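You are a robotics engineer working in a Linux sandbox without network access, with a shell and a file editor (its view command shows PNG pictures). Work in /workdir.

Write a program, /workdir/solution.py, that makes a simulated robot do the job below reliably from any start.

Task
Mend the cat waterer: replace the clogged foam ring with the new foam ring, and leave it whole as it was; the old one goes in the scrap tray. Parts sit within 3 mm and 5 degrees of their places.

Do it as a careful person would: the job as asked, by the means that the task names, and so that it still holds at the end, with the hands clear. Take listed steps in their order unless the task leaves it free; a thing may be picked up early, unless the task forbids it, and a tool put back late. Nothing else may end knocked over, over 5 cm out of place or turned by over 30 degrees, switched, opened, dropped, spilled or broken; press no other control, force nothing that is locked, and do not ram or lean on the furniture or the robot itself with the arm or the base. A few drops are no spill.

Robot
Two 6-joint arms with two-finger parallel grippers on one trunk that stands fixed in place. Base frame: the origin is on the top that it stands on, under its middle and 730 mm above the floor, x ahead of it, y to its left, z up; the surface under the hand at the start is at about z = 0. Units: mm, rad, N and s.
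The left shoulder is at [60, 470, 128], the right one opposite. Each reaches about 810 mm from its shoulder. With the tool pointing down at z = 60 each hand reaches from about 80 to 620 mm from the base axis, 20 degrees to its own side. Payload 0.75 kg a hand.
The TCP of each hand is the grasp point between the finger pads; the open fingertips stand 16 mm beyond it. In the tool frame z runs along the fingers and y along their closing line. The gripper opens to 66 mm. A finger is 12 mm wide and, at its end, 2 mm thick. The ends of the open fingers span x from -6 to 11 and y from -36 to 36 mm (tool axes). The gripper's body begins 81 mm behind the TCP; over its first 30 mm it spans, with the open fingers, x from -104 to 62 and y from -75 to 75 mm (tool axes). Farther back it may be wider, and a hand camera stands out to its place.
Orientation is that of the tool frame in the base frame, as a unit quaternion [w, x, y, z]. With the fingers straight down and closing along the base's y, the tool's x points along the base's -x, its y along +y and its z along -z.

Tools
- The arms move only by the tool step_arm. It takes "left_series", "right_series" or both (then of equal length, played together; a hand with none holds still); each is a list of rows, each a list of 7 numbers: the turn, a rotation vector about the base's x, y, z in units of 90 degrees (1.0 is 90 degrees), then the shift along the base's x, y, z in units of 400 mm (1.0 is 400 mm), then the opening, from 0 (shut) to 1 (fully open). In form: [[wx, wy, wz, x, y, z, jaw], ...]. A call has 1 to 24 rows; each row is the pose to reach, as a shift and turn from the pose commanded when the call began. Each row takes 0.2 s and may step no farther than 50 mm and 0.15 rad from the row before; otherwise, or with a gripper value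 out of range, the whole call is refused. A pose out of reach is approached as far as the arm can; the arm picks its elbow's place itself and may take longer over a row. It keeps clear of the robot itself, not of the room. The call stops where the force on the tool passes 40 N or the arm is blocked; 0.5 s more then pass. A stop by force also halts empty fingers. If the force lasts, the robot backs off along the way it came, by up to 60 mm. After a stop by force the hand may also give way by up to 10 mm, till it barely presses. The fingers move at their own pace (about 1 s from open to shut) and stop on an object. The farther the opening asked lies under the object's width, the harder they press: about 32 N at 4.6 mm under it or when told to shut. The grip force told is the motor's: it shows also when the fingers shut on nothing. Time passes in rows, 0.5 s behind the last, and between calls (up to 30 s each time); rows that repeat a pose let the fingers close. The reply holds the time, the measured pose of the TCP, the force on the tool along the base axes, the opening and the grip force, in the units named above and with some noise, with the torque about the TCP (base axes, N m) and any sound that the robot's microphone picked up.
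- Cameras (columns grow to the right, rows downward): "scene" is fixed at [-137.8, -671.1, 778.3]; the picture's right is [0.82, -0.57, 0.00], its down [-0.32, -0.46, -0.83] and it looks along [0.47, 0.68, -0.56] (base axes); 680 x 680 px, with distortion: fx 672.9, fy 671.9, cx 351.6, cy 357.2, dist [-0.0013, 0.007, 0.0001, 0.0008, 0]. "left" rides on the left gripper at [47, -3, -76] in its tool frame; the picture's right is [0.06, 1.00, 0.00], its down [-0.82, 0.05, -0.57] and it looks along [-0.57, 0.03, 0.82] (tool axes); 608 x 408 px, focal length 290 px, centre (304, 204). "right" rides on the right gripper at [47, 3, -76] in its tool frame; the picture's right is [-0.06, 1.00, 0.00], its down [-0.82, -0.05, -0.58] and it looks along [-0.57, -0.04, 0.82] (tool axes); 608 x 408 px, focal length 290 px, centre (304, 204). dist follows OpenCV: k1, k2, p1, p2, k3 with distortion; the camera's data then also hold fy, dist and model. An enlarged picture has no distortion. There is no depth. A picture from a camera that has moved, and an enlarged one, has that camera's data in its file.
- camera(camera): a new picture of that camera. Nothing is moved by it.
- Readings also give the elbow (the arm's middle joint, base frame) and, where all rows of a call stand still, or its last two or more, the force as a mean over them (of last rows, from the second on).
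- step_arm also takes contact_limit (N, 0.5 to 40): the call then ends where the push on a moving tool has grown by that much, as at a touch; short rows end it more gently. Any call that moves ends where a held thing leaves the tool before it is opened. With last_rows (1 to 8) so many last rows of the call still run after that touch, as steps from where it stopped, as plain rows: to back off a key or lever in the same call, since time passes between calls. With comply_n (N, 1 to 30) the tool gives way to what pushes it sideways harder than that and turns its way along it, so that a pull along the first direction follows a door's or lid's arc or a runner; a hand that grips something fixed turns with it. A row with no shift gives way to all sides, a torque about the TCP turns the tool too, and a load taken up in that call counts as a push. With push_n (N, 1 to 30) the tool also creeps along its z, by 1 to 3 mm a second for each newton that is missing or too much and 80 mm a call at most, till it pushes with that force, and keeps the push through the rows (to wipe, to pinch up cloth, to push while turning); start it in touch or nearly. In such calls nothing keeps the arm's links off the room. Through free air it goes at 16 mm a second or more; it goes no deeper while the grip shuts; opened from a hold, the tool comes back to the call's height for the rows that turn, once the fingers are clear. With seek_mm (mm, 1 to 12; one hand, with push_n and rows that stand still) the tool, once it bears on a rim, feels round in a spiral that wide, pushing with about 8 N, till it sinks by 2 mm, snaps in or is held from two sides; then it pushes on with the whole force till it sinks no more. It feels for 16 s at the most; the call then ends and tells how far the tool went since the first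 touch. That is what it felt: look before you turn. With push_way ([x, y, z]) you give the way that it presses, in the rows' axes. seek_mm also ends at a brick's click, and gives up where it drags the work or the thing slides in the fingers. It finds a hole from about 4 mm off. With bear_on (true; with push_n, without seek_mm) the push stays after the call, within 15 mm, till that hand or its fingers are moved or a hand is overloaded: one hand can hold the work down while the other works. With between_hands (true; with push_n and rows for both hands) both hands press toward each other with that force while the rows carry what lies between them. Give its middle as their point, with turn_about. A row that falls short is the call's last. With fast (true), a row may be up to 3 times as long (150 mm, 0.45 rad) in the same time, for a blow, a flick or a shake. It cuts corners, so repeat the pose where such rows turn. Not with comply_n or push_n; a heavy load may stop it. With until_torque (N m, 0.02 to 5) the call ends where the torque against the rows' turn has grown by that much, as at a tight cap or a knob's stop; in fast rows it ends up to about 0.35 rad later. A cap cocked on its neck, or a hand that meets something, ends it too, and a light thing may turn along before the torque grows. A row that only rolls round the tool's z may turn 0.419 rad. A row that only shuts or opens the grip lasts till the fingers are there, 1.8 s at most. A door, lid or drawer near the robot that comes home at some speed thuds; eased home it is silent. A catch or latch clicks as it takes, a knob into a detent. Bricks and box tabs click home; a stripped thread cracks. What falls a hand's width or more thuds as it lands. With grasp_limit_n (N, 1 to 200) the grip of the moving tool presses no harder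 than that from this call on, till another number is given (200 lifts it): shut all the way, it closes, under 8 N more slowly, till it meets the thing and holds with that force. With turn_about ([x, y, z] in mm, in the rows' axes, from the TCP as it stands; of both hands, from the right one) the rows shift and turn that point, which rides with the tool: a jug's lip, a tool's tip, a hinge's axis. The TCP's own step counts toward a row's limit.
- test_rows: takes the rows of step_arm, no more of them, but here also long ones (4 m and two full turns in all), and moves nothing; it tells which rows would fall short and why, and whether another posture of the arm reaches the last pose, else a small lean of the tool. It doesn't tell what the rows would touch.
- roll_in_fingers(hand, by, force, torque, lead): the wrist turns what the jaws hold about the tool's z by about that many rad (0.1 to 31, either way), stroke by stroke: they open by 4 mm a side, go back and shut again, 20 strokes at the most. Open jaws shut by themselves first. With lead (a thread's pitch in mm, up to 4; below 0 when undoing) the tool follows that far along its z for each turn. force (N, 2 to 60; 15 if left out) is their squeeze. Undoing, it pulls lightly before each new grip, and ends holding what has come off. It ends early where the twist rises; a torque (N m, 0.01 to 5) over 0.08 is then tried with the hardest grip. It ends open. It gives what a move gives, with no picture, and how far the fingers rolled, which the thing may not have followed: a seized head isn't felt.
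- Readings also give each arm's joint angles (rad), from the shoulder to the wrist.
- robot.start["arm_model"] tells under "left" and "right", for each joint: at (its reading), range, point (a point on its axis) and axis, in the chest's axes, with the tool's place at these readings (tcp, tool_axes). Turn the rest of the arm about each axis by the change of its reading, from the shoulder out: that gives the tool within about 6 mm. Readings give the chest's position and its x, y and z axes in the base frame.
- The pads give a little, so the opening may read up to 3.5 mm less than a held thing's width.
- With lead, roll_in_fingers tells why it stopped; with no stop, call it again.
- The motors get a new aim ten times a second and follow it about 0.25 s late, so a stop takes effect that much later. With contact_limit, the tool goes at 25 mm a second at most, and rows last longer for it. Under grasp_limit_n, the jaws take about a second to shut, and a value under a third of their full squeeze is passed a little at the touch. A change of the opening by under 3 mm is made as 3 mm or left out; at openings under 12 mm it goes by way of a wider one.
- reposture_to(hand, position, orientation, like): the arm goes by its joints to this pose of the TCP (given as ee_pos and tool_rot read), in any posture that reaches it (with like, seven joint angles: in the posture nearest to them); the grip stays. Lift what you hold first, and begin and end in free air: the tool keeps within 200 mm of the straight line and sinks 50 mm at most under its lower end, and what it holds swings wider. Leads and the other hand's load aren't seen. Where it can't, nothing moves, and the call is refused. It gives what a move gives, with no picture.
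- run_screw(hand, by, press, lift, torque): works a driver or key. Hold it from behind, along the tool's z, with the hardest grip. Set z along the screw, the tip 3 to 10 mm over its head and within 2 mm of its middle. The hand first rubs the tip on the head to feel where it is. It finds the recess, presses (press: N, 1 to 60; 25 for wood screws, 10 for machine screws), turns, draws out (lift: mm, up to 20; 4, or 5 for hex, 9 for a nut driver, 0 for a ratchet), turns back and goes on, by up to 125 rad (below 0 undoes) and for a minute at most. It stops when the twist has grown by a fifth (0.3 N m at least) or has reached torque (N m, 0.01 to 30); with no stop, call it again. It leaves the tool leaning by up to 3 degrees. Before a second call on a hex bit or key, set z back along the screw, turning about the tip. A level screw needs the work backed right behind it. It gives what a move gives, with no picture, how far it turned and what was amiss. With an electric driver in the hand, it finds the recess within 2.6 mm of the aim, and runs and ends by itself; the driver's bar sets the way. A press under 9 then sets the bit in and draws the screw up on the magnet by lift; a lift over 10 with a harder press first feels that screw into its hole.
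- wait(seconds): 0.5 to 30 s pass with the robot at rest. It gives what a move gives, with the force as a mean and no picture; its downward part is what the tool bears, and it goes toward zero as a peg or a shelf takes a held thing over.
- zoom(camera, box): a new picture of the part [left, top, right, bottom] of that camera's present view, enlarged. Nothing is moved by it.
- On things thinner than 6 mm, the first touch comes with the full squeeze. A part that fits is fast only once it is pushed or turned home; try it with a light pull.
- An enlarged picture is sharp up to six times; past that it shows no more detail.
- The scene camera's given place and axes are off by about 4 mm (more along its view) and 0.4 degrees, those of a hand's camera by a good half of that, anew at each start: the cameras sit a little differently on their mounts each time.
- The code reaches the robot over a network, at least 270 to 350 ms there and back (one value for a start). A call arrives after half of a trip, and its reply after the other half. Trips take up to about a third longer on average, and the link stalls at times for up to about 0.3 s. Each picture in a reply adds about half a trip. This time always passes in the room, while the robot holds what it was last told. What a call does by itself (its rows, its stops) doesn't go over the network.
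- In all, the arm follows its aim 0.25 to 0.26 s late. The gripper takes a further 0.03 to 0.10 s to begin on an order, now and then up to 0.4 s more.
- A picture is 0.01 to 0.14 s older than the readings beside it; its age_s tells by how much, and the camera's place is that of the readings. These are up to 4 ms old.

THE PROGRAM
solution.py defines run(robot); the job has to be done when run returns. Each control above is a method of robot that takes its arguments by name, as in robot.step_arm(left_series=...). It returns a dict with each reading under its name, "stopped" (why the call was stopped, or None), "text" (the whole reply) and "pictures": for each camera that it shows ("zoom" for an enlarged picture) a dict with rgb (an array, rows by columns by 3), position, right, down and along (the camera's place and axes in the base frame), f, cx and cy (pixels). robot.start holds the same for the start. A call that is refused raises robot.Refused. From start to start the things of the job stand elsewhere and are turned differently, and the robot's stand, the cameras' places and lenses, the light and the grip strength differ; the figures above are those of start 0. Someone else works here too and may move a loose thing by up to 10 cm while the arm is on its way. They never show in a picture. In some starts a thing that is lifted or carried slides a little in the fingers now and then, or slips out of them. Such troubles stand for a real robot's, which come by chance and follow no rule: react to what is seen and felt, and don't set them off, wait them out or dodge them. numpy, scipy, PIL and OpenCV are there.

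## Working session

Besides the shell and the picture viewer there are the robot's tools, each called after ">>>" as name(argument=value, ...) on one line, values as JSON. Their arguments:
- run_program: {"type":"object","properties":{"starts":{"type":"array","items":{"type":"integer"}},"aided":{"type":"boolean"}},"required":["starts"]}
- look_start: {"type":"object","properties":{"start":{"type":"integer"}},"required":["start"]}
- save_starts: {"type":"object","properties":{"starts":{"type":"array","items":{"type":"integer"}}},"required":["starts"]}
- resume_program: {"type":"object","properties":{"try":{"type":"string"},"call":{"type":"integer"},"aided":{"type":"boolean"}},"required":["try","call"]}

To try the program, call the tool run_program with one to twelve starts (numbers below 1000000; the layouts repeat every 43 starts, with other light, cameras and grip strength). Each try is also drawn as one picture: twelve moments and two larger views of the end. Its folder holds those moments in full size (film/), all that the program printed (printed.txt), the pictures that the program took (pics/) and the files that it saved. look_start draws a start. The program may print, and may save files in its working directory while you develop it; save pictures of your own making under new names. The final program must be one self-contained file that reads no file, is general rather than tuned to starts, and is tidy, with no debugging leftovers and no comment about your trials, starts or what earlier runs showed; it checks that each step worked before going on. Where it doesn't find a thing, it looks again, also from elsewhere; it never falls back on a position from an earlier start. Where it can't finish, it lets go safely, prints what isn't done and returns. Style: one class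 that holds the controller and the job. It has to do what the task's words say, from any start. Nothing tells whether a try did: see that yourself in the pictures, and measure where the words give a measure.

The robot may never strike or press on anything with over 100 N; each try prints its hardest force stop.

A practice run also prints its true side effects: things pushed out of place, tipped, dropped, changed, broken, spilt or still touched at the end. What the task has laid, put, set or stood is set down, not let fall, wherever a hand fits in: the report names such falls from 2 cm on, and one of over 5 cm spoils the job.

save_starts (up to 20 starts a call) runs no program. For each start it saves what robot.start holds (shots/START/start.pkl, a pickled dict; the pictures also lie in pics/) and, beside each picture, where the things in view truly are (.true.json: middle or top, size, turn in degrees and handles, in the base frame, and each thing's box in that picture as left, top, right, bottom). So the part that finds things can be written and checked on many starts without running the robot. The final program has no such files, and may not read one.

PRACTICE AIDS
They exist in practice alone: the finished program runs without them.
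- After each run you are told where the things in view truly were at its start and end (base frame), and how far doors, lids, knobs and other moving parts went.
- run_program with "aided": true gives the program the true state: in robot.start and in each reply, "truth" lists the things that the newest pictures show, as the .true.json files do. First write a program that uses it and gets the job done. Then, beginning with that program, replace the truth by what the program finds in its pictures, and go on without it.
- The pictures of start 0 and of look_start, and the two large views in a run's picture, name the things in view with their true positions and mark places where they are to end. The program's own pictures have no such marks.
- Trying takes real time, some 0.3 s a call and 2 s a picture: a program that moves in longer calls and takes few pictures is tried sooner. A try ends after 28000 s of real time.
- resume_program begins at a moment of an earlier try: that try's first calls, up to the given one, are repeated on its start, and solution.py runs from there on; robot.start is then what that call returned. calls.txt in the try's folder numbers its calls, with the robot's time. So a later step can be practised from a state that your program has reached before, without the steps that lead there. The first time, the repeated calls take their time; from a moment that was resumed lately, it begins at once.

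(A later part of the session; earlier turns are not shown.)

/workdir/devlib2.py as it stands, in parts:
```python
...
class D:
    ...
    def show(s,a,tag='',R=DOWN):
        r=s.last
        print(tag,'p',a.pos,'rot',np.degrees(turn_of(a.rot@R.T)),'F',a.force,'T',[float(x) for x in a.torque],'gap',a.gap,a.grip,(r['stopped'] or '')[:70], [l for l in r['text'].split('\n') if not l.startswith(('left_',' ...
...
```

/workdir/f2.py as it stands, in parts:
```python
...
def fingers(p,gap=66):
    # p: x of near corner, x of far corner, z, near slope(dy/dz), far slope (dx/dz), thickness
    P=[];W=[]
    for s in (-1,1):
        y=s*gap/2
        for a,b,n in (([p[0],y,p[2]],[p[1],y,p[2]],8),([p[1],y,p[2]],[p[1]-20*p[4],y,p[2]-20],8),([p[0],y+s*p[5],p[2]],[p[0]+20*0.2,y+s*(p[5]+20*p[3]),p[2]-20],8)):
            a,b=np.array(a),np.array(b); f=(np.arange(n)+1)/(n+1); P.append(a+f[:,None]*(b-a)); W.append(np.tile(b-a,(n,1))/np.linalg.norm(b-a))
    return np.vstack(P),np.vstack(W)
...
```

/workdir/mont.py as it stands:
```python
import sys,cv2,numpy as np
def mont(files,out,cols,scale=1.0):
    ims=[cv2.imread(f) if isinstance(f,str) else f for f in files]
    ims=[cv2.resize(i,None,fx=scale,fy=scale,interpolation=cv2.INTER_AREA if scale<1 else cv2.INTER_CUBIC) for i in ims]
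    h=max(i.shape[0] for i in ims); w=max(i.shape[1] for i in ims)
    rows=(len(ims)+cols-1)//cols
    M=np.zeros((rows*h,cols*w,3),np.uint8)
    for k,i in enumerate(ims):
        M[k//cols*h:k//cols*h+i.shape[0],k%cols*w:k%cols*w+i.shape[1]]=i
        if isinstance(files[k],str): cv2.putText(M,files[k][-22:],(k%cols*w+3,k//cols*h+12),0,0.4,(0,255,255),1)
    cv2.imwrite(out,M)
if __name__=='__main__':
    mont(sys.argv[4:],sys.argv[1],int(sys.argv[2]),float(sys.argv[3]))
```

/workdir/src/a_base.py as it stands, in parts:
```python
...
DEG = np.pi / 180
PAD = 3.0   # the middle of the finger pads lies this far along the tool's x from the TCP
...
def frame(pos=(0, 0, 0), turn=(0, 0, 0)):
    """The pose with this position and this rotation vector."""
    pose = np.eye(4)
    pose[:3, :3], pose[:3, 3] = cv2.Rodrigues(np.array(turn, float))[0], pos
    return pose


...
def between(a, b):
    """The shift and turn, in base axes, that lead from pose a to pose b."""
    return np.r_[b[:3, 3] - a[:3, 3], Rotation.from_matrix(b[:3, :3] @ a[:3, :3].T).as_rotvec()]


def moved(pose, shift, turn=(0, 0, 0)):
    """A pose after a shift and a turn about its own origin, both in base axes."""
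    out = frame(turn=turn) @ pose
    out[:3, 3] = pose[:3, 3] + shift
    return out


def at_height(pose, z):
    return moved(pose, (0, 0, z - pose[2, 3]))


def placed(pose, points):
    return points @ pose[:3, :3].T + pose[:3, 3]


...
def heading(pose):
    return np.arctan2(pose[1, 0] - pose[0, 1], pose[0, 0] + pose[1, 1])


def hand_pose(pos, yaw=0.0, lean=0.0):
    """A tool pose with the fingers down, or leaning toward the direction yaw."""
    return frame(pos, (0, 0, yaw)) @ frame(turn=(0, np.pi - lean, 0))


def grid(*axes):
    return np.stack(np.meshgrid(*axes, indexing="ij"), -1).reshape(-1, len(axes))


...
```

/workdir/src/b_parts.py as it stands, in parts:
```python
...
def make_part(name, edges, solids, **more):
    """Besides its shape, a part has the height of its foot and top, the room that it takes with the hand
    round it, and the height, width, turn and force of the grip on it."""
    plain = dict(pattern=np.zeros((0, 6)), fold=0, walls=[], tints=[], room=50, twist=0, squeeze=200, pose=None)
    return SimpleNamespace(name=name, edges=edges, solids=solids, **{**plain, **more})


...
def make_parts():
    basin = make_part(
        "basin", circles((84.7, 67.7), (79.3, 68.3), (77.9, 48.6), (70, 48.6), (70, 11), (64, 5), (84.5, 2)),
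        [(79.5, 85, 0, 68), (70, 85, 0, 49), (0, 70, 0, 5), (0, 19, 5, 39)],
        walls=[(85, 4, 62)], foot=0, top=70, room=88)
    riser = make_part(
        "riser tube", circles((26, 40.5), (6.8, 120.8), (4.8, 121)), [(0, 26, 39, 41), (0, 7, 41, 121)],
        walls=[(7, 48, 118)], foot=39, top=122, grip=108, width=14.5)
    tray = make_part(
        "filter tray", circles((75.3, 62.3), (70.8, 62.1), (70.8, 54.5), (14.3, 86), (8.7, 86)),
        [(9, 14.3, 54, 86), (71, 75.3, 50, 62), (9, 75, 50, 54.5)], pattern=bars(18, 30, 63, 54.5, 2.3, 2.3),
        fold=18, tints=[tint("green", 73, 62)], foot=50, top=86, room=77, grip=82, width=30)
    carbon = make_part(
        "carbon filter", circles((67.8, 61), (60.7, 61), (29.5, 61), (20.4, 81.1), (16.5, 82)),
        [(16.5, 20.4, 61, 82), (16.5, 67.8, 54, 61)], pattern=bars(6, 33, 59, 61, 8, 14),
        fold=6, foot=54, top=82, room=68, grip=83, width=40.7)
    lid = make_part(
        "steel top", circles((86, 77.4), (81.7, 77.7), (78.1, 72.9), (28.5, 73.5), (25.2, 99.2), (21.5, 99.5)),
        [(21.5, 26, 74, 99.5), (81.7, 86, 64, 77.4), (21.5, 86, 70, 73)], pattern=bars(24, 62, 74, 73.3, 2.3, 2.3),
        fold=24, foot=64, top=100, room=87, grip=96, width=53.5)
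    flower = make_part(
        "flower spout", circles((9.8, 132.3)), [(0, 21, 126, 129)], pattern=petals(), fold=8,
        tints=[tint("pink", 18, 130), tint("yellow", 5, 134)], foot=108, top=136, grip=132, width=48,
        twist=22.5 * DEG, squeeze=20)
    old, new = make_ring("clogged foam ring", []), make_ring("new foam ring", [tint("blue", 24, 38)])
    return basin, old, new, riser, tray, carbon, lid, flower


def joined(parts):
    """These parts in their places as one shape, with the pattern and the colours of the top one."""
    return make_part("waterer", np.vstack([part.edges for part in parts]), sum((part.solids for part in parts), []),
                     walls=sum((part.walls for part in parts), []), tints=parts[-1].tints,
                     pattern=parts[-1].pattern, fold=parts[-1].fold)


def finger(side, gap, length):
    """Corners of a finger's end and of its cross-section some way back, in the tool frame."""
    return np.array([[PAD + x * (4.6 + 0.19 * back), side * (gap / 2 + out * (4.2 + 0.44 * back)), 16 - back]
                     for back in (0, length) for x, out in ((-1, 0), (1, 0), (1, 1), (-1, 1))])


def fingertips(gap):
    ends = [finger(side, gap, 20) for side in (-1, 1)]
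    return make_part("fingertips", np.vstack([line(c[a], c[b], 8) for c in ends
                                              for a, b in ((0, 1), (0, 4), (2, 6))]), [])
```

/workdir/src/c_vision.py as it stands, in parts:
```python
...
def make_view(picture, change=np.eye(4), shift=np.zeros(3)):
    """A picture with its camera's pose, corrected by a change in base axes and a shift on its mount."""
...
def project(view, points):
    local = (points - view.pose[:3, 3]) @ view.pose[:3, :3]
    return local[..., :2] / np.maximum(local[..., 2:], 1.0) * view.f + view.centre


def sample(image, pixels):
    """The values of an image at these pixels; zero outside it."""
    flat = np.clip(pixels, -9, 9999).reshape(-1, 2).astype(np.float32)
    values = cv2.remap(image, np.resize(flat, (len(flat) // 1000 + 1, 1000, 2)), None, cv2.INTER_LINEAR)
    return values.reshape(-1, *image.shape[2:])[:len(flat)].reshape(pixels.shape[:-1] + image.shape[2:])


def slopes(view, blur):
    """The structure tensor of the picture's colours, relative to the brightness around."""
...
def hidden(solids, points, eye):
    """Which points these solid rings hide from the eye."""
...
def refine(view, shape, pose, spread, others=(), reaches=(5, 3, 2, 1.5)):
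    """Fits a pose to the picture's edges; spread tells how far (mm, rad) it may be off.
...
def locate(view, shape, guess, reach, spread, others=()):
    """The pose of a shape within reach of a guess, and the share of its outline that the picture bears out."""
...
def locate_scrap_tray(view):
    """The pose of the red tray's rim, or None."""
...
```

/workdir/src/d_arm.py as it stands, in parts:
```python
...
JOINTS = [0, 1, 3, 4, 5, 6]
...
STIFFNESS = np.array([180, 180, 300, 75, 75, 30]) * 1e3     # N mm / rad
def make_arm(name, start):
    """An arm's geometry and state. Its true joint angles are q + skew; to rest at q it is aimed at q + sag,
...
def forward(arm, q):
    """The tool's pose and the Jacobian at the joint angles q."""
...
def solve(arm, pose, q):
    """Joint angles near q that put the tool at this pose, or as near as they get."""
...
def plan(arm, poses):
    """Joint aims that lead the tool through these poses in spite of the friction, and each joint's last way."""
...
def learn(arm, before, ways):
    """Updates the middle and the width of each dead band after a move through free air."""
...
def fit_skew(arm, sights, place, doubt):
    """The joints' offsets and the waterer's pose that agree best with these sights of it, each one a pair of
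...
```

```bash
cd /workdir && cat > src/e_job.py <<'E'
# ---------------------------------------------------------------- the controller and the job

BOARD = 9.0                                             # height of the project board's top
REACH = 525.0                                           # how far from its shoulder a hand works with the fingers down
GOOD = 0.40                                             # a fit counts if the picture bears out this share of it
LEVEL = [9, 9, 3, 0.7 * DEG, 0.7 * DEG, 8 * DEG]        # how far off the pose of a standing thing may be
IN_HAND = [6, 2, 5, 1.5 * DEG, 4 * DEG, 8 * DEG]        # and that of a thing between the fingers
FLOOR_X, FLOOR_Y = np.arange(0, 560, 5.0), np.arange(-200, 700, 5.0)


class WatererRepair:
    """Controls both arms and mends the waterer. A try at one step that has to be begun anew raises
    InterruptedError; what ends the job raises RuntimeError."""

    def __init__(self, robot):
        self.robot = robot
        self.left, self.right = self.arms = [make_arm(name, robot.start) for name in ("left", "right")]
        self.read(robot.start)
        for arm in self.arms:
            arm.aim, arm.rest = arm.q, arm.pose
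        self.parts = make_parts()
        self.basin, self.old_ring, self.new_ring, self.riser, self.tray, self.carbon, self.lid, self.flower = self.parts
        self.stack = [part for part in self.parts if part is not self.new_ring]
        self.fast = [self.riser, self.flower]
        self.scrap = self.clutter = None

    # ------------------------------------------------------------ moving

    def read(self, reply):
        self.text = reply.get("text", "")
        for arm in self.arms:
            w, x, y, z = reply[arm.name + "_tool_rot"]
            told = frame(reply[arm.name + "_ee_pos"], Rotation.from_quat([x, y, z, w]).as_rotvec())
            arm.q = solve(arm, told, np.array(reply[arm.name + "_joint angles"])[JOINTS])
            arm.pose, arm.gap = forward(arm, arm.q + arm.skew)[0], reply[arm.name + "_finger_gap"]

    def heard(self, sound):
        return any(sound in told for told in self.text.splitlines() if told.startswith("heard"))

    def send(self, arm, aims, **options):
        """Plays joint aims as rows of step_arm. Tells why the arm was stopped, if it was."""
        queue = [arm.aim]
        for aim in aims:
            step = between(forward(arm, queue[-1])[0], forward(arm, aim)[0])
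            queue += list(np.linspace(queue[-1], aim, int(max(norm(step[:3]) / 45, norm(step[3:]) / 0.13)) + 2)[1:])
        for first in range(0, len(queue) - 1, 24):
            chunk = np.array(queue[first:first + 25])
            poses = [forward(arm, aim)[0] for aim in chunk]
            steps = [between(poses[0], pose) for pose in poses[1:]]
            rows = [np.r_[step[3:] / (np.pi / 2), step[:3] / 400, arm.jaw].tolist() for step in steps]
            reply = self.robot.step_arm(**{arm.name + "_series": rows}, **options)
            self.read(reply)
            stopped, arm.aim = reply["stopped"], chunk[-1]
            if stopped:
                arm.aim = arm.q
                if "row's line" in stopped:
                    way = steps[-1][:3] - steps[len(steps) // 2 - 1][:3]
                    ahead = [(pose - forward(arm, arm.q)[0])[:3, 3] @ way for pose in poses]
                    arm.aim = np.array([np.interp(0, np.maximum.accumulate(ahead), joint) for joint in chunk.T])
                break
        if arm.holds and (arm.gap < 0.5 * arm.holds.width or "left the tool" in (stopped or "")):
            raise InterruptedError(f"The {arm.holds.name} slipped from the fingers")
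        return stopped

    def move(self, arm, *goals, step=30, **options):
        """Leads the tool straight through these poses, step mm a row. Tells why it was stopped, if it was."""
        poses = [arm.pose]
        for goal in goals:
            start, way = poses[-1], between(poses[-1], goal)
            count = int(max(norm(way[:3]) / step, norm(way[3:]) / 0.09)) + 1
            poses += [moved(start, way[:3] * i / count, way[3:] * i / count) for i in range(1, count + 1)]
        before, (aims, ways) = arm.q, plan(arm, poses[1:])
        stopped = self.send(arm, aims, **options)
        if not stopped:
            learn(arm, before, ways)
        return stopped

    def travel(self, arm, goal, level=BOARD + 180, step=30):
        """Takes the tool to a pose: up to a safe level, across and down."""
        route = [goal]
        if norm(between(arm.pose, goal)[:2]) > 20:
            route = [at_height(pose, level) for pose in (arm.pose, goal) if pose[2, 3] < level - 5] + route
        if self.move(arm, *route, step=step):
            raise InterruptedError(f"The {arm.name} hand met something on its way")

    def settle(self, arm, goal, within=1.0):
        for _ in range(4):
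            miss = between(arm.pose, goal)
            if norm(miss[:2]) < within and abs(miss[2]) < 3 * within and norm(miss[3:]) < within * DEG:
                return
            self.move(arm, goal, step=8)

    def lower(self, arm, goal, beyond, limit=6, slack=2.0):
        """Lowers the tool to a pose, or a little beyond, till it touches. Gives the height left above the pose."""
        for _ in range(4):
            before = arm.pose[2, 3]
            stopped = self.move(arm, moved(goal, (0, 0, -beyond)), step=3.5, contact_limit=limit)
            if not stopped or arm.pose[2, 3] < goal[2, 3] + slack or arm.pose[2, 3] > before - 1:
                break
        return arm.pose[2, 3] - goal[2, 3]

    def load(self, arm, rest, force):
        """Bends the soft arm from the joint angles rest so that the tool pulls up, or presses down, with this force."""
        bend = forward(arm, rest)[1][2] * force / STIFFNESS
        aim = rest + arm.sag + bend + np.clip(3 * bend, -arm.play, arm.play)
        self.send(arm, list(np.linspace(arm.aim, aim, 5)[1:]) + [aim] * 2)

    def set_jaw(self, arm, gap, **options):
        arm.jaw = min(1.0, gap / 66)
        self.send(arm, [arm.aim] * 2, **options)

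    # ------------------------------------------------------------ seeing

    def look(self, arm):
        """A view from a hand's camera, in true base axes and with the fingers masked."""
        picture = self.robot.camera(camera=arm.name)["pictures"][arm.name]
        change = arm.pose @ inv(forward(arm, arm.q)[0])
        if arm.mount is None:
            view = make_view(picture, change)
            seen, quality = locate(view, fingertips(arm.gap), arm.pose, 8, [4, 4, 9, 1e-4, 1e-4, 1e-4])
            if quality < 0.6:
                return view
            arm.mount = between(seen, arm.pose)[:3] @ view.pose[:3, :3]
        view = make_view(picture, change, arm.mount)
        for side in (-1, 1):
            hull = cv2.convexHull(project(view, placed(arm.pose, finger(side, arm.gap, 75))).round().astype(np.int32))
            cv2.fillConvexPoly(view.free, hull, 0)
            cv2.polylines(view.free, [hull], True, 0, 8)
        return view

    def scene(self):
        return make_view(self.robot.camera(camera="scene")["pictures"]["scene"])

    def beside(self, *parts):
        """The other parts that may hide some of these."""
        return [(other.solids, other.pose) for other in self.parts if other not in parts and other.pose is not None
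                and norm(other.pose[:2, 3] - parts[0].pose[:2, 3]) < 60]

    def sight(self, view, part, reach):
        """Finds a part in a view, within reach of where it was, and notes its pose. Tells whether it was there."""
        if part not in self.stack:
            spread = np.multiply(LEVEL, [1, 1, 1 if reach < 50 else 3, 1, 1, 1])
            pose, quality = locate(view, part, part.pose, reach, spread, self.beside(part))
            if quality > GOOD:
                part.pose = pose
            return quality > GOOD
        whole, quality = locate(view, joined(self.stack), frame(self.basin.pose[:3, 3]), reach, LEVEL)
        if quality < GOOD:
            return False
        for member in self.stack:
            member.pose = whole
        core = [member for member in self.stack if member in (self.basin, self.riser)]
        spread = [2, 2, 0.3, 0.1 * DEG, 0.1 * DEG, 0.1 * DEG] if self.lid in self.stack else LEVEL
        self.basin.pose = refine(view, joined(core), whole, spread, self.beside(*core), (4, 3, 2, 1.5))[0]
        if part is not self.basin:
            part.pose = refine(view, part, whole, LEVEL, self.beside(part), (4, 3, 2, 1.5))[0]
        return True

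    def above(self, part, rise, back=0.0, aside=0.0, arm=None):
        """A pose of the tool over the grip on a part, from which its camera sees the part."""
        pos = placed(part.pose, np.array([0, 0, part.grip])) + [-back, aside, rise]
        if part in self.stack:
            pos[2] = max(pos[2], part.pose[2, 3] + self.stack[-1].top + 25)
        return hand_pose(self.within_reach(arm or self.left, pos))

    @staticmethod
    def within_reach(arm, pos):
        away = pos[:2] - arm.points[0, :2]
        most = REACH + 25 - max(0, pos[2] - 190) * 0.75
        return np.r_[arm.points[0, :2] + away * np.clip(norm(away), 190, most) / norm(away), pos[2]]

    def find(self, arm, part):
        """Looks for a part where it was, then from other places and with the scene camera."""
        for rise, back, aside in (90, 40, 0), (190, 150, 0), (170, 110, 110), (170, 110, -110), (120, 20, 0):
            self.travel(arm, self.above(part, rise, back, aside, arm))
            view = self.look(arm)
            if self.sight(view, part, 15) or self.sight(view, part, 135):
                return
        self.travel(arm, arm.rest)
        if not self.sight(self.scene(), part, 270):
            raise RuntimeError(f"the {part.name} was not found")

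    def find_scrap_tray(self):
        """Looks down on the scrap tray where it was, then from other places and with the scene camera."""
        for back, aside in (60, 0), (170, 0), (130, 120), (130, -120), (60, 0):
            self.travel(self.left, hand_pose(self.within_reach(self.left, self.scrap[:3, 3] + [-back, aside, 250])))
            pose = locate_scrap_tray(self.look(self.left))
            if pose is not None:
                self.scrap = pose
                return
        pose = locate_scrap_tray(self.scene())
        if pose is None:
            raise RuntimeError("the scrap tray was not found")
        self.scrap = pose

    def calibrate(self, arm, stations, doubt):
        """Looks at the waterer from these poses relative to it, and works out the offsets of the arm's joints.
        Gives the views, in the corrected axes."""
        views, sights, place = [], [], self.basin.pose[:3, 3]
        for station in stations:
            self.travel(arm, moved(station, self.basin.pose[:3, 3]))
            view = self.look(arm)
            views.append((view, arm.q, inv(arm.pose) @ view.pose))
            pose, loose = frame(self.basin.pose[:3, 3]), 1 if sights else 5
            for reach in 135 if loose > 1 else 45, 10:
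                spread = np.multiply(LEVEL, [1, 1, loose, 2 * loose, 2 * loose, 1])
                pose, quality = locate(view, joined(self.stack), pose, reach, spread)
            if quality > GOOD and arm.mount is not None:
                sights.append((arm.q, inv(arm.pose) @ pose))
                arm.skew, found = fit_skew(arm, sights, place, [doubt, doubt, 0.5])
                arm.pose, self.basin.pose = forward(arm, arm.q + arm.skew)[0], frame(found)
        if len(sights) < 2:
            raise InterruptedError(f"The {arm.name} hand's camera did not see the waterer well")
        for view, q, camera in views:
            view.pose = forward(arm, q + arm.skew)[0] @ camera
        return [view for view, _, _ in views]

    def survey(self):
        """Finds the things, calibrates both arms on the waterer and maps where the bench is bare."""
        scene, middle = self.scene(), frame((300, 50, BOARD))
        whole = joined(self.stack)
        whole.tints = whole.tints[:1]
        self.basin.pose = frame(locate(scene, whole, middle, 350, LEVEL)[0][:3, 3])
        self.new_ring.pose = locate(scene, self.new_ring, moved(middle, (0, 0, -self.new_ring.foot)), 350, LEVEL)[0]
        views = self.calibrate(self.left, [hand_pose((-80, 20, 250)), hand_pose((-150, 250, 340)),
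                                           hand_pose((-290, 70, 340)), hand_pose((-30, 0, 180))], 8)
        for view in [scene] + views:
            pose = locate_scrap_tray(view)
            self.scrap = self.scrap if pose is None else pose
        self.clutter = map_clutter(views, self.basin.pose)
        self.travel(self.left, self.above(self.basin, 300, 80, 150))
        self.calibrate(self.right, [hand_pose((-70, -190, 230), 70 * DEG, 10 * DEG),
                                    hand_pose((-60, -130, 170), 65 * DEG, 30 * DEG)], 1)
        self.stand_by()

    def stand_by(self):
        self.travel(self.right, hand_pose(self.basin.pose[:3, 3] + [-110, -330, 230], 65 * DEG, 30 * DEG))

    # ------------------------------------------------------------ handling

    def free_spot(self, part, arms):
        """A bare place for a part that these arms reach, leaving room for the bigger parts still to come off."""
        spots = grid(FLOOR_X, FLOOR_Y)
        taken = [(other.pose[:2, 3], other.room) for other in self.parts
                 if other is self.basin or other not in self.stack + [part] and other.pose is not None]
        taken += [(self.scrap[:2, 3], 70), (np.zeros(2), 70)] + [(arm.points[0, :2], 110) for arm in self.arms]
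        ranges = np.array([norm(spots - arm.points[0, :2], axis=1) for arm in arms])
        usable = (ranges.max(0) < REACH) & (ranges.min(0) > 200)
        later = [other for other in self.stack[2:] if other.room > part.room]
        for each in sorted(later, key=lambda other: -other.room) + [part]:
            room = np.min([norm(spots - place, axis=1) - size for place, size in taken], axis=0) - each.room
            disc = cv2.getStructuringElement(cv2.MORPH_ELLIPSE, (2 * int(each.room / 5) + 1,) * 2).astype(np.float32)
            rough = cv2.filter2D(self.clutter, -1, disc).ravel()
            cost = rough + 5 * np.maximum(0, 18 - room) + 0.1 * norm(spots - taken[0][0], axis=1)
            spot = spots[np.where(usable & (room > 0), cost, 1e6 - room + 1e6 * ~usable).argmin()]
            taken.append((spot, each.room))
        return frame((*spot, BOARD - part.foot))

    @staticmethod
    def grip_on(part):
        """The tool's pose on a part."""
        return part.pose @ hand_pose((0, 0, part.grip), part.twist) @ frame((-PAD, 0, 0))

    def hold_down(self):
        """Bears down on the waterer with the right hand's shut fingers: on the steel top, else on the basin's rim."""
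        arm, centre = self.right, self.basin.pose[:3, 3]
        radius, height, back = (48, 73.5, 0) if self.lid in self.stack else (80, 69.5, 14)
        yaw = np.arctan2(*(centre - arm.points[0])[1::-1])
        goal = frame(centre, (0, 0, yaw)) @ hand_pose((-radius, 0, height), 0, 66 * DEG)
        goal = goal @ frame((-PAD - 4.6 - 0.19 * back, 0, back - 16))
        arm.jaw = 0.0
        self.move(arm, moved(goal, (-60 * np.cos(yaw), -60 * np.sin(yaw), 70)), moved(goal, (0, 0, 25)))
        self.move(arm, moved(goal, (0, 0, 10)), step=4)
        if abs(self.lower(arm, goal, 10, slack=5)) > 7:
            raise InterruptedError("The right hand did not come to rest on the waterer")
        rest = arm.q
        self.load(arm, rest, -20)
        return rest

    def let_up(self, rest):
        self.load(self.right, rest, 0)
        self.move(self.right, moved(self.right.pose, (0, 0, 20)), step=5)
        self.right.jaw = 1.0
        self.stand_by()

    def pull_loose(self, part):
        arm, rest, start = self.left, self.left.q, self.left.pose[2, 3]
        for force in range(6, 31, 3):
            self.load(arm, rest, force)
            if self.heard("pop"):
                self.fast.remove(part)
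                return
            if arm.pose[2, 3] > start + 10:
                break
        self.load(arm, rest, 0)
        raise InterruptedError(f"The {part.name} did not come loose")

    def clear_level(self, arm):
        """The height of the tool at which what it holds passes over everything."""
        foot = placed(arm.held, np.array([0, 0, arm.holds.foot]))
        return BOARD + (136 if self.riser in self.stack else 100) + foot[2]

    def take(self, arm, part):
        """Grips a part and lifts it clear."""
        arm.jaw = 1.0
        self.find(arm, part)
        rest = self.hold_down() if part in self.fast else None
        for _ in range(3):
            goal, before = self.grip_on(part), part.pose
            hover = at_height(goal, self.above(part, 45)[2, 3])
            self.move(arm, hover)
            if not self.sight(self.look(arm), part, 15):
                raise InterruptedError(f"The {part.name} is no longer where it was")
            if norm(between(before, part.pose)[:3]) < 5:
                break
        goal, arm.jaw = self.grip_on(part), min(1.0, (part.width + 22) / 66)
        self.settle(arm, at_height(goal, hover[2, 3] - 8))
        if self.lower(arm, goal, 0, limit=8) > 3:
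            raise InterruptedError(f"The fingers met something on their way round the {part.name}")
        self.settle(arm, goal, 1.3)
        self.set_jaw(arm, 0, grasp_limit_n=part.squeeze)
        if abs(arm.gap - part.width) > 6:
            raise InterruptedError(f"The grip on the {part.name} failed")
        arm.holds, arm.held = part, inv(arm.pose) @ part.pose
        if part in self.fast:
            self.pull_loose(part)
        if part in self.stack:
            self.stack.remove(part)
            part.heading = heading(part.pose)
        self.move(arm, at_height(goal, max(self.clear_level(arm), goal[2, 3] + 25)), step=10)
        if rest is not None:
            self.let_up(rest)

    def gauge(self, arm):
        """Measures how the part sits between the fingers."""
        part = arm.holds
        pose, quality = locate(self.look(arm), part, arm.pose @ arm.held, 8, IN_HAND)
        if quality > GOOD:
            arm.held = inv(arm.pose) @ pose
        return quality > GOOD

    def release(self, arm):
        """Opens the fingers and draws them straight up, clear of the part."""
        part, arm.holds = arm.holds, None
        part.pose = arm.pose @ arm.held
        self.set_jaw(arm, part.width + 22)
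        self.move(arm, at_height(arm.pose, self.above(part, 55)[2, 3]), step=10)
        arm.jaw = 1.0

    def set_down(self, arm, spot):
        """Stands the part in the hand on a spot, and checks that it stands there."""
        part = arm.holds
        spot = spot @ frame(turn=(0, 0, heading(arm.pose @ arm.held)))
        self.travel(arm, moved(spot @ inv(arm.held), (0, 0, 30)), self.clear_level(arm), step=25)
        self.gauge(arm)
        goal = spot @ inv(arm.held)
        self.move(arm, moved(goal, (0, 0, 9)), step=5)
        if self.lower(arm, goal, 18, slack=4) > 12:
            raise InterruptedError(f"Something lies under the {part.name}")
        self.release(arm)
        if not self.sight(self.look(arm), part, 15):
            self.find(arm, part)

    def push_home(self, part):
        arm, rest = self.left, self.left.q
        for force in range(10, 31, 4):
            self.load(arm, rest, -force)
            if self.heard("click"):
                break
        self.load(arm, arm.q, 0)
        self.fast.append(part)

    def put_in(self, part):
        """Lowers the part in the hand onto its place in the waterer, and checks that it sits there."""
        arm, seat = self.left, self.basin.pose @ frame(turn=(0, 0, part.heading - heading(self.basin.pose)))
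        if part in (self.carbon, self.lid):
            seat = moved(seat, between(seat, self.stack[-1].pose)[:3] * [0.5, 0.5, 0])
        entry = (122 if self.riser in self.stack else 51) + 7 - part.foot
        self.travel(arm, moved(seat @ inv(arm.held), (0, 0, entry + 8)), self.clear_level(arm), step=25)
        if not self.gauge(arm):
            raise InterruptedError(f"The {part.name} was not seen in the hand")
        goal = seat @ inv(arm.held)
        self.settle(arm, moved(goal, (0, 0, entry)), 0.7)
        left = self.lower(arm, goal, 5)
        if left > (14 if part in (self.riser, self.flower) else 3):
            raise InterruptedError(f"The {part.name} caught {left:.0f} mm above its place")
        if part in (self.riser, self.flower):
            self.push_home(part)
        self.stack.append(part)
        self.release(arm)
        if not self.sight(self.look(arm), part, 15):
            self.find(arm, part)

    # ------------------------------------------------------------ the job

    def take_off(self, part):
        self.take(self.left, part)
        self.set_down(self.left, self.free_spot(part, [self.left]))

    def scrap_old_ring(self):
        self.find_scrap_tray()
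        self.take(self.left, self.old_ring)
        self.set_down(self.left, at_height(self.scrap, BOARD + 4 - self.old_ring.foot))

    def fetch_new_ring(self):
        if norm(self.new_ring.pose[:2, 3] - self.left.points[0, :2]) > REACH + 15:
            self.take(self.right, self.new_ring)
            self.set_down(self.right, self.free_spot(self.new_ring, self.arms))
            self.stand_by()

    def put_on(self, part):
        if part is self.new_ring:
            self.fetch_new_ring()
            self.travel(self.left, self.above(self.basin, 130))
            self.sight(self.look(self.left), self.basin, 15)
        self.take(self.left, part)
        self.put_in(part)

    def mend(self):
        self.survey()
        for part in self.flower, self.lid, self.carbon, self.tray, self.riser:
            self.take_off(part)
        self.scrap_old_ring()
        for part in self.new_ring, self.riser, self.tray, self.carbon, self.lid, self.flower:
            self.put_on(part)
        for arm in self.arms:
            self.travel(arm, arm.rest)


def run(robot):
    WatererRepair(robot).mend()
E
python3 - <<'E'
p='/workdir/src/b_parts.py'; s=open(p).read()
s=s.replace("room=50, twist=0, squeeze=200, pose=None)","room=50, twist=0, squeeze=200,\n                 pose=None, heading=0.0)").replace("foot=0, top=70, room=88)","foot=0, top=70, room=88, grip=0)").replace("twist=22.5 * DEG","twist=67.5 * DEG")
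open(p,'w').write(s)
E
cat >> src/c_vision.py <<'E'
def map_clutter(views, waterer):
    """For each cell of the bench, how far the views show it as other than bare and even: 0 to 1."""
    cells, total, count = grid(FLOOR_X, FLOOR_Y, [BOARD / 2]), 0.1, 0.1
    for view in views:
        pixels, tensor = project(view, cells), slopes(view, 1.6)
        behind = hidden([(0, 95, 0, 85), (0, 35, 0, 145)], placed(inv(waterer), cells), placed(inv(waterer), view.pose[:3, 3]))
        seen = sample(view.free, pixels) * ~behind
        total = total + seen * np.clip(np.sqrt(sample(tensor[..., 0] + tensor[..., 2], pixels)) / 0.03 - 0.7, 0, 1)
        count = count + seen
    return (total / count).reshape(len(FLOOR_X), -1).astype(np.float32)


E
cat > src/z_dev.py <<'E'


# ================================================================ development harness (not part of the final file)
import pickle, sys, traceback, json, time
np.set_printoptions(precision=1, suppress=True, linewidth=220)
TRACE = open('trace.txt', 'w') if not globals().get('OFFLINE') else sys.stdout
def T(*a): print(*a, file=TRACE, flush=True)
class Tape:
    """Logs every call; first replays the calls of an earlier run from its log."""
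    def __init__(s, robot, replay=None, upto=0):
        s.r, s.log, s.n, s.upto, s.truth, s.last = robot, [], 0, upto, {}, None
        s.Refused = getattr(robot, 'Refused', KeyError)
        s.old = pickle.load(open(f'/workdir/runs/{replay}/log.pkl', 'rb')) if replay else None
        s.start = s.keep('start', {}, s.thaw(s.old[0][2]) if replay else dict(robot.start))
    def thaw(s, r):
        r = dict(r); r['pictures'] = {k: {**p, 'rgb': cv2.imdecode(p['png'], 1)} for k, p in r.get('pictures', {}).items()}; return r
    def keep(s, name, kw, r):
        o = dict(r); o['pictures'] = {k: {**{a: b for a, b in p.items() if a != 'rgb'}, 'png': p['png'] if 'png' in p else cv2.imencode('.png', np.asarray(p['rgb'], np.uint8))[1]} for k, p in (r.get('pictures') or {}).items()}
        s.log.append((name, kw, o))
        if 'left_ee_pos' in r: s.last = r
        if o['pictures']: s.truth = {t['name']: t for t in r.get('truth') or []}
        return r
    def __getattr__(s, name):
        def call(**kw):
            s.n += 1
            if s.old and s.n <= s.upto:
                if s.n >= len(s.old): raise SystemExit('end of log')
                assert s.old[s.n][0] == name, (s.n, s.old[s.n][0], name)
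                return s.keep(name, s.old[s.n][1], s.thaw(s.old[s.n][2]))
            if s.r is None: raise SystemExit('end of replay')
            return s.keep(name, kw, getattr(s.r, name)(**kw))
        return call
    def save(s): pickle.dump(s.log, open('log.pkl', 'wb'))
def instrument(job, tape):
    g = globals(); depth = [0]
    def where(): return '/'.join(f.name for f in traceback.extract_stack() if f.name in vars(WatererRepair) and f.name not in ('mend', 'send', 'attempt'))
    send = job.send
    def traced(arm, aims, **kw):
        try: return send(arm, aims, **kw)
        finally:
            r = tape.last; extra = [l for l in r['text'].split('\n') if not l.startswith(('left', 'right', 'time', 'chest', 'stopped'))]
            T(tape.n, arm.name[0].upper(), where(), arm.pose[:3, 3], 'F', r.get(arm.name + '_mean force') or r[arm.name + '_force'], 'gap', arm.gap, r[arm.name + '_grip_force'], (r['stopped'] or '').replace('stopped in ', '').replace('the force on the tool changed by as much as was asked', 'touch')[:60], *extra)
    job.send = traced
    def wrap(name):
        f = g[name]
        def w(view, shape, *a, **k):
            depth[0] += 1
            try: pose, q = f(view, shape, *a, **k)
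            finally: depth[0] -= 1
            if not depth[0]:
                t = next((t for n, t in tape.truth.items() if shape.name in n and 'leaflet' not in n), None); e = ''
                if t and 'centre' in t:
                    ref = job.basin if shape.name == 'waterer' else shape
                    e = 'err %s true yaw %s tilt %s' % (placed(pose, np.array([0, 0, (ref.foot + ref.top) / 2])) - t['centre'], t.get('yaw'), t.get('tilt'))
                T(tape.n, '  see', name, shape.name, pose[:3, 3], np.degrees([-pose[1, 2], pose[0, 2], heading(pose)]), 'q %.2f' % q, e)
                if g.get('SEEN') is not None: SEEN.append((tape.n, view, shape, pose, q, a, k))
            return pose, q
        g[name] = w
    wrap('locate'); wrap('refine')
def dev(robot, replay=None, upto=0, body=None):
    tape = Tape(robot, replay, upto); job = WatererRepair(tape); instrument(job, tape); globals()['JOB'] = job
    try: (body or WatererRepair.mend)(job)
    except Exception: T(traceback.format_exc()[-1500:]); print(traceback.format_exc()[-300:])
    finally:
        if robot is not None: tape.save()
    for a in job.arms: T(a.name, 'skew', a.skew * 1e3, 'mount', a.mount, 'play', a.play * 1e3)
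    print('calls', tape.n, 'time', tape.last['time'])
    return job
E
cat > build.sh <<'E'
#!/bin/bash
# usage: build.sh [final | 'python tail']
cd /workdir
cat src/a_base.py src/b_parts.py src/c_vision.py src/d_arm.py src/e_job.py > final.py
if [ "$1" = final ]; then cp final.py solution.py; else cat final.py src/z_dev.py > solution.py; echo "${1:-def run(robot): dev(robot)}" >> solution.py; fi
python3 -m py_compile solution.py
E
chmod +x build.sh; ./build.sh
```

```text
(no output)
```

>>> run_program(starts=[17], aided=true)

```text
start 17: the program ran to its end; ended at 28 s after 15 calls; force stops 0; side effects: none; picture: runs/014_start17/film.png
truly, at the start (base frame, mm): new foam ring middle [277.0, -39.0, 25.0], turned 26.0 degrees; filter tray middle [360.0, 150.0, 77.0], turned -90.0 degrees; carbon filter middle [360.0, 150.0, 77.0], turned -90.0 degrees; steel top middle [360.0, 150.0, 91.0], turned -90.0 degrees; riser tube middle [360.0, 150.0, 90.0], turned -90.0 degrees; flower spout middle [360.0, 150.0, 131.0], turned -90.0 degrees; scrap top [310.0, 420.0, 13.0], turned -90.0 degrees; red shorts middle [304.0, -429.0, 34.0], its own corners (two of the hem, then the upper outer ends) [[258.0, -419.0, 1.0], [267.0, -548.0, 1.0], [371.0, -547.0, 5.0], [397.0, -399.0, 2.0]], the middle of its top edge [324.0, -505.0, 1.0], 18% lying open; scrap tray middle [310.0, 420.0, 22.0], turned -90.0 degrees; waterer basin middle [360.0, 150.0, 44.0], turned -90.0 degrees; grey project board middle [360.0, 150.0, 5.0], turned -90.0 degrees; address label middle [240.0, 660.0, 77.0], turned -90.0 degrees
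truly, at the end (base frame, mm): new foam ring middle [277.0, -39.0, 25.0], turned 26.0 degrees; filter tray middle [360.0, 150.0, 77.0], turned -90.0 degrees; carbon filter middle [360.0, 150.0, 77.0], turned -90.0 degrees; steel top middle [360.0, 150.0, 91.0], turned -90.0 degrees; riser tube middle [360.0, 150.0, 90.0], turned -90.0 degrees; flower spout middle [360.0, 150.0, 131.0], turned -90.0 degrees; scrap top [310.0, 420.0, 13.0], turned -90.0 degrees; scrap tray middle [310.0, 420.0, 22.0], turned -90.0 degrees; waterer basin middle [360.0, 150.0, 44.0], turned -90.0 degrees; red shorts middle [304.0, -429.0, 34.0], its own corners (two of the hem, then the upper outer ends) [[258.0, -419.0, 1.0], [267.0, -548.0, 1.0], [371.0, -547.0, 5.0], [397.0, -399.0, 2.0]], the middle of its top edge [324.0, -505.0, 1.0], 18% lying open; grey project board middle [360.0, 150.0, 5.0], turned -90.0 degrees; address label middle [240.0, 660.0, 77.0], turned -90.0 degrees
placed(part.pose, np.array([0, 0, part.grip])) + [-back, aside, rise]
          ~~~~~~^^^^^^^^^^^^^^^^^^^^^^^^^^^^^^^^^^^^^^^^
  File "solution.py", line 44, in placed
    return points @ pose[:3, :3].T + pose[:3, 3]
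                    ~~~~^^^^^^^^
TypeError: 'NoneType' object is not subscriptable

calls 15 time 27.8
```

```bash
cd /workdir && ls runs/014_start17 && cut -c1-200 runs/014_start17/trace.txt | head -40
```

```text
calls.txt
film
film.png
log.pkl
pics
printed.txt
solution.py
trace.txt
1   see locate waterer [356.3 144.4  13.5] [ 0.4 -0.1 -0.3] q 0.52 err [-3.8 -5.9  4.5] true yaw -90.0 tilt 0
1   see locate new foam ring [275.1 -40.5  -0.5] [ 0.1 -0.   0. ] q 0.81 err [-1.9 -1.5 -3.5] true yaw 26.0 tilt 0
2 L survey/calibrate/travel/move [275.5 163.7 259.4] F [-1.6, 2.3, -1.6] gap 66.0 0.1 
3   see locate fingertips [277.7 160.5 253.3] [  -0.6   -0.3 -118.1] q 0.76 
3   see locate waterer [344.  145.5  11.3] [-2.2  2.7  1.9] q 0.72 err [-14.4  -3.2   2.2] true yaw -90.0 tilt 0
3   see locate waterer [344.  145.5  11.3] [-2.2  2.7  1.7] q 0.72 err [-14.4  -3.2   2.3] true yaw -90.0 tilt 0
4 L survey/calibrate/travel/move [203.4 399.3 359. ] F [0.0, -1.3, -1.1] gap 66.0 0.0 
5   see locate waterer [356.3 148.9  13.5] [-0.  0.  0.] q 0.00 err [-3.7 -1.1  4.5] true yaw -90.0 tilt 0
5   see locate waterer [356.3 148.9  13.5] [-0.  0.  0.] q 0.00 err [-3.7 -1.1  4.5] true yaw -90.0 tilt 0
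6 L survey/calibrate/travel/move [ 66.7 214.8 348.1] F [-0.3, 1.8, -1.7] gap 66.0 0.1 
7   see locate waterer [360.1 149.5  12. ] [-0.2 -0.5 -0.8] q 0.45 err [-0.2 -0.4  3. ] true yaw -90.0 tilt 0
7   see locate waterer [356.7 150.1  14.7] [-0.4 -1.1 -2.3] q 0.41 err [-4.   0.3  5.7] true yaw -90.0 tilt 0
8 L survey/calibrate/travel/move [326.4 152.8 191.9] F [-2.4, 2.3, -1.3] gap 66.0 0.0 
9   see locate waterer [356. 149.  12.] [-0.   0.2 -0.8] q 0.73 err [-3.9 -1.   3. ] true yaw -90.0 tilt 0
9   see locate waterer [356.  149.   11.9] [-0.   0.2 -0.8] q 0.73 err [-3.9 -1.   2.9] true yaw -90.0 tilt 0
10 L survey/travel/move [274.2 302.1 318.1] F [1.3, 0.0, -1.9] gap 66.0 0.0 
11 R survey/calibrate/travel/move [283.4 -39.4 233.9] F [-2.5, -4.5, -2.4] gap 66.0 0.1 
12   see locate fingertips [284.  -39.8 233.6] [-8.5  2.7 74.3] q 0.74 
12   see locate waterer [358.7 149.8   9.2] [  2.    2.4 -18.7] q 0.43 err [ 0.1 -1.5  0.1] true yaw -90.0 tilt 0
12   see locate waterer [354.1 146.3  14.1] [  2.3   3.5 -11.1] q 0.53 err [-3.8 -5.2  5. ] true yaw -90.0 tilt 0
13 R survey/calibrate/travel/move [294.   21.8 180.5] F [1.0, 1.0, 1.3] gap 66.0 0.1 
14   see locate waterer [350.5 153.6  11.5] [-0.   0.6 -0.3] q 0.54 err [-9.1  3.6  2.5] true yaw -90.0 tilt 0
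14   see locate waterer [350.4 153.5  11.5] [-0.   0.7 -0.4] q 0.54 err [-9.2  3.5  2.5] true yaw -90.0 tilt 0
15 R survey/stand_by/travel/move [ 243.4 -181.5  252.4] F [1.7, 3.2, 0.8] gap 66.0 0.1 
Traceback (most recent call last):
  File "solution.py", line 933, in dev
    try: (body or WatererRepair.mend)(job)
         ~~~~~~~~~~~~~~~~~~~~~~~~~~~~^^^^^
  File "solution.py", line 862, in mend
    self.take_off(part)
    ~~~~~~~~~~~~~^^^^^^
  File "solution.py", line 837, in take_off
    self.take(self.left, part)
    ~~~~~~~~~^^^^^^^^^^^^^^^^^
  File "solution.py", line 746, in take
    self.find(arm, part)
    ~~~~~~~~~^^^^^^^^^^^
  File "solution.py", line 615, in find
    self.travel(arm, self.above(part, rise, back, aside, arm))
                     ~~~~~~~~~~^^^^^^^^^^^^^^^^^^^^^^^^^^^^^^
```

```bash
cd /workdir && python3 - <<'E'
p='/workdir/src/e_job.py'; s=open(p).read()
s=s.replace("views, sights, place = [], [], self.basin.pose[:3, 3]","views, sights, place = [], [], np.r_[self.basin.pose[:2, 3], BOARD]")
s=s.replace("""                arm.pose, self.basin.pose = forward(arm, arm.q + arm.skew)[0], frame(found)
""","""                arm.pose = forward(arm, arm.q + arm.skew)[0]
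                if arm is self.left:
                    self.note_waterer(frame(found))
""")
s=s.replace("""        for member in self.stack:
            member.pose = whole
""","""        self.note_waterer(whole)
""")
s=s.replace("""    def sight(self, view""","""    def note_waterer(self, pose):
        for part in self.stack:
            part.pose = pose

    def sight(self, view""")
s=s.replace("self.basin.pose = frame(locate(scene, whole, middle, 350, LEVEL)[0][:3, 3])","self.note_waterer(frame(locate(scene, whole, middle, 350, LEVEL)[0][:3, 3]))")
open(p,'w').write(s)
E
cat > rp.py <<'E'
"""offline replay: from rp import *; replay('014_start17'); then pictures by show(n)"""
import sys,io,os,contextlib
os.system('cd /workdir; cat src/a_base.py src/b_parts.py src/c_vision.py src/d_arm.py src/e_job.py src/z_dev.py > /tmp/rp_src.py')
from mont import mont
import numpy as np,cv2
def replay(run,upto=10**6,quiet=True,body=None):
    g={'OFFLINE':True,'SEEN':[]}; buf=io.StringIO()
    with contextlib.redirect_stdout(buf if quiet else sys.stdout):
        exec(compile(open('/tmp/rp_src.py').read(),'/tmp/rp_src.py','exec'),g)
        try: g['dev'](None,run,upto,body)
        except SystemExit: pass
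    g['OUT']=buf.getvalue(); return g
def overlay(g,n,k=1,crop=None,which=None):
    im=None; L=[e for e in g['SEEN'] if e[0]==n and e[2].name!='fingertips']
    for i,(m,v,sh,T,q,a,kw) in enumerate(L if which is None else [L[w] for w in which]):
        if im is None: im=cv2.resize((v.rgb[...,::-1]*(0.7+0.3*v.free[...,None])+60*(1-v.free[...,None])*np.array([1,0,0])).clip(0,255).astype(np.uint8),None,fx=k,fy=k,interpolation=cv2.INTER_CUBIC)
        oth=next((x for x in a if isinstance(x,list) and x and isinstance(x[0],tuple)),())
        for p in g['project'](v,g['placed'](T,g['outline'](v,sh,T,np.vstack([sh.edges,sh.pattern]),oth)[0])):
            if abs(p).max()<3000: cv2.circle(im,tuple(int(x) for x in ((p+.5)*k-.5)*16),13,[(0,0,255),(0,200,0),(255,0,255),(0,200,255)][i%4],-1,cv2.LINE_AA,4)
    if crop: im=im[int(crop[1]*k):int(crop[3]*k),int(crop[0]*k):int(crop[2]*k)].copy()
    cv2.putText(im,str(n),(3,14),0,.5,(0,255,255),1); return im
E
python3 - <<'E'
from rp import *
g=replay('014_start17'); J=g['JOB']; print('\n'.join(l for l in g['OUT'].split('\n') if 'see' in l)[-1500:]); print(J.left.skew,J.right.skew,J.left.mount,J.right.mount,J.scrap[:3,3])
c=cv2.cvtColor((255*(1-J.clutter)).astype(np.uint8),cv2.COLOR_GRAY2BGR); c=cv2.resize(c,None,fx=3.3,fy=3.3,interpolation=cv2.INTER_NEAREST)
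for p in (J.flower,J.lid,J.carbon,J.tray,J.riser):
    s=J.free_spot(p,[J.left]); p.pose=s; J.stack.remove(p); print(p.name,s[:2,3]); cv2.circle(c,(int((s[1,3]+200)/5*3.3),int(s[0,3]/5*3.3)),int(p.room/5*3.3),(0,0,255),1)
mont([overlay(g,n,which=[-1]) for n in (3,5,7,12,14)]+[c],'m.png',3,0.85)
E
```

```text
lt 0
5   see locate waterer [357.3 147.8   9. ] [-0.  0.  0.] q 0.00 err [-2.7 -2.2  0. ] true yaw -90.0 tilt 0
5   see locate waterer [357.3 147.8   9. ] [-0.  0.  0.] q 0.00 err [-2.7 -2.2  0. ] true yaw -90.0 tilt 0
7   see locate waterer [358.1 148.3  10.2] [-0.1 -0.4 -0.5] q 0.45 err [-2.1 -1.6  1.2] true yaw -90.0 tilt 0
7   see locate waterer [355.7 148.7  12.2] [-0.3 -1.1 -2.1] q 0.42 err [-5.  -1.1  3.2] true yaw -90.0 tilt 0
9   see locate waterer [355.5 149.6   7.4] [-0.   0.2 -0.6] q 0.73 err [-4.4 -0.4 -1.6] true yaw -90.0 tilt 0
9   see locate waterer [355.5 149.6   7.5] [-0.   0.2 -0.6] q 0.73 err [-4.4 -0.4 -1.5] true yaw -90.0 tilt 0
12   see locate fingertips [284.  -39.8 233.6] [-8.5  2.7 74.3] q 0.74 
12   see locate waterer [353.9 145.7  14.5] [ 1.9  3.7 -6. ] q 0.58 err [-3.9 -5.5  5.4] true yaw -90.0 tilt 0
12   see locate waterer [353.  143.4  15.8] [ 3.2  3.3 -2.7] q 0.44 err [-5.  -8.6  6.7] true yaw -90.0 tilt 0
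14   see locate waterer [350.3 155.7   5.4] [  0.1  -0.2 -16.8] q 0.37 err [-9.9  5.7 -3.6] true yaw -90.0 tilt 0
14   see locate waterer [350.5 156.    5.1] [  0.4  -0.  -24.4] q 0.36 err [-9.5  5.7 -3.9] true yaw -90.0 tilt 0
    raise InterruptedError(f"The {arm.name} hand's camera did not see the waterer well")
InterruptedError: The right hand's camera did not see the waterer well
    raise InterruptedError(f"The {arm.name} hand's camera did not see the waterer well")
InterruptedError: The right hand's camera did not see the waterer well
[ 0.  -0.   0.  -0.1 -0.  -0. ] [ 0.   0.1 -0.1 -0.1  0.  -0. ] [ 3.4  1.8 -6.1] [ 0.7  0.3 -0.1] [309. 420.  30.]
flower spout [225.  65.]
steel top [455. 320.]
carbon filter [240. 280.]
filter tray [ 95. 190.]
riser tube [440. 475.]
```

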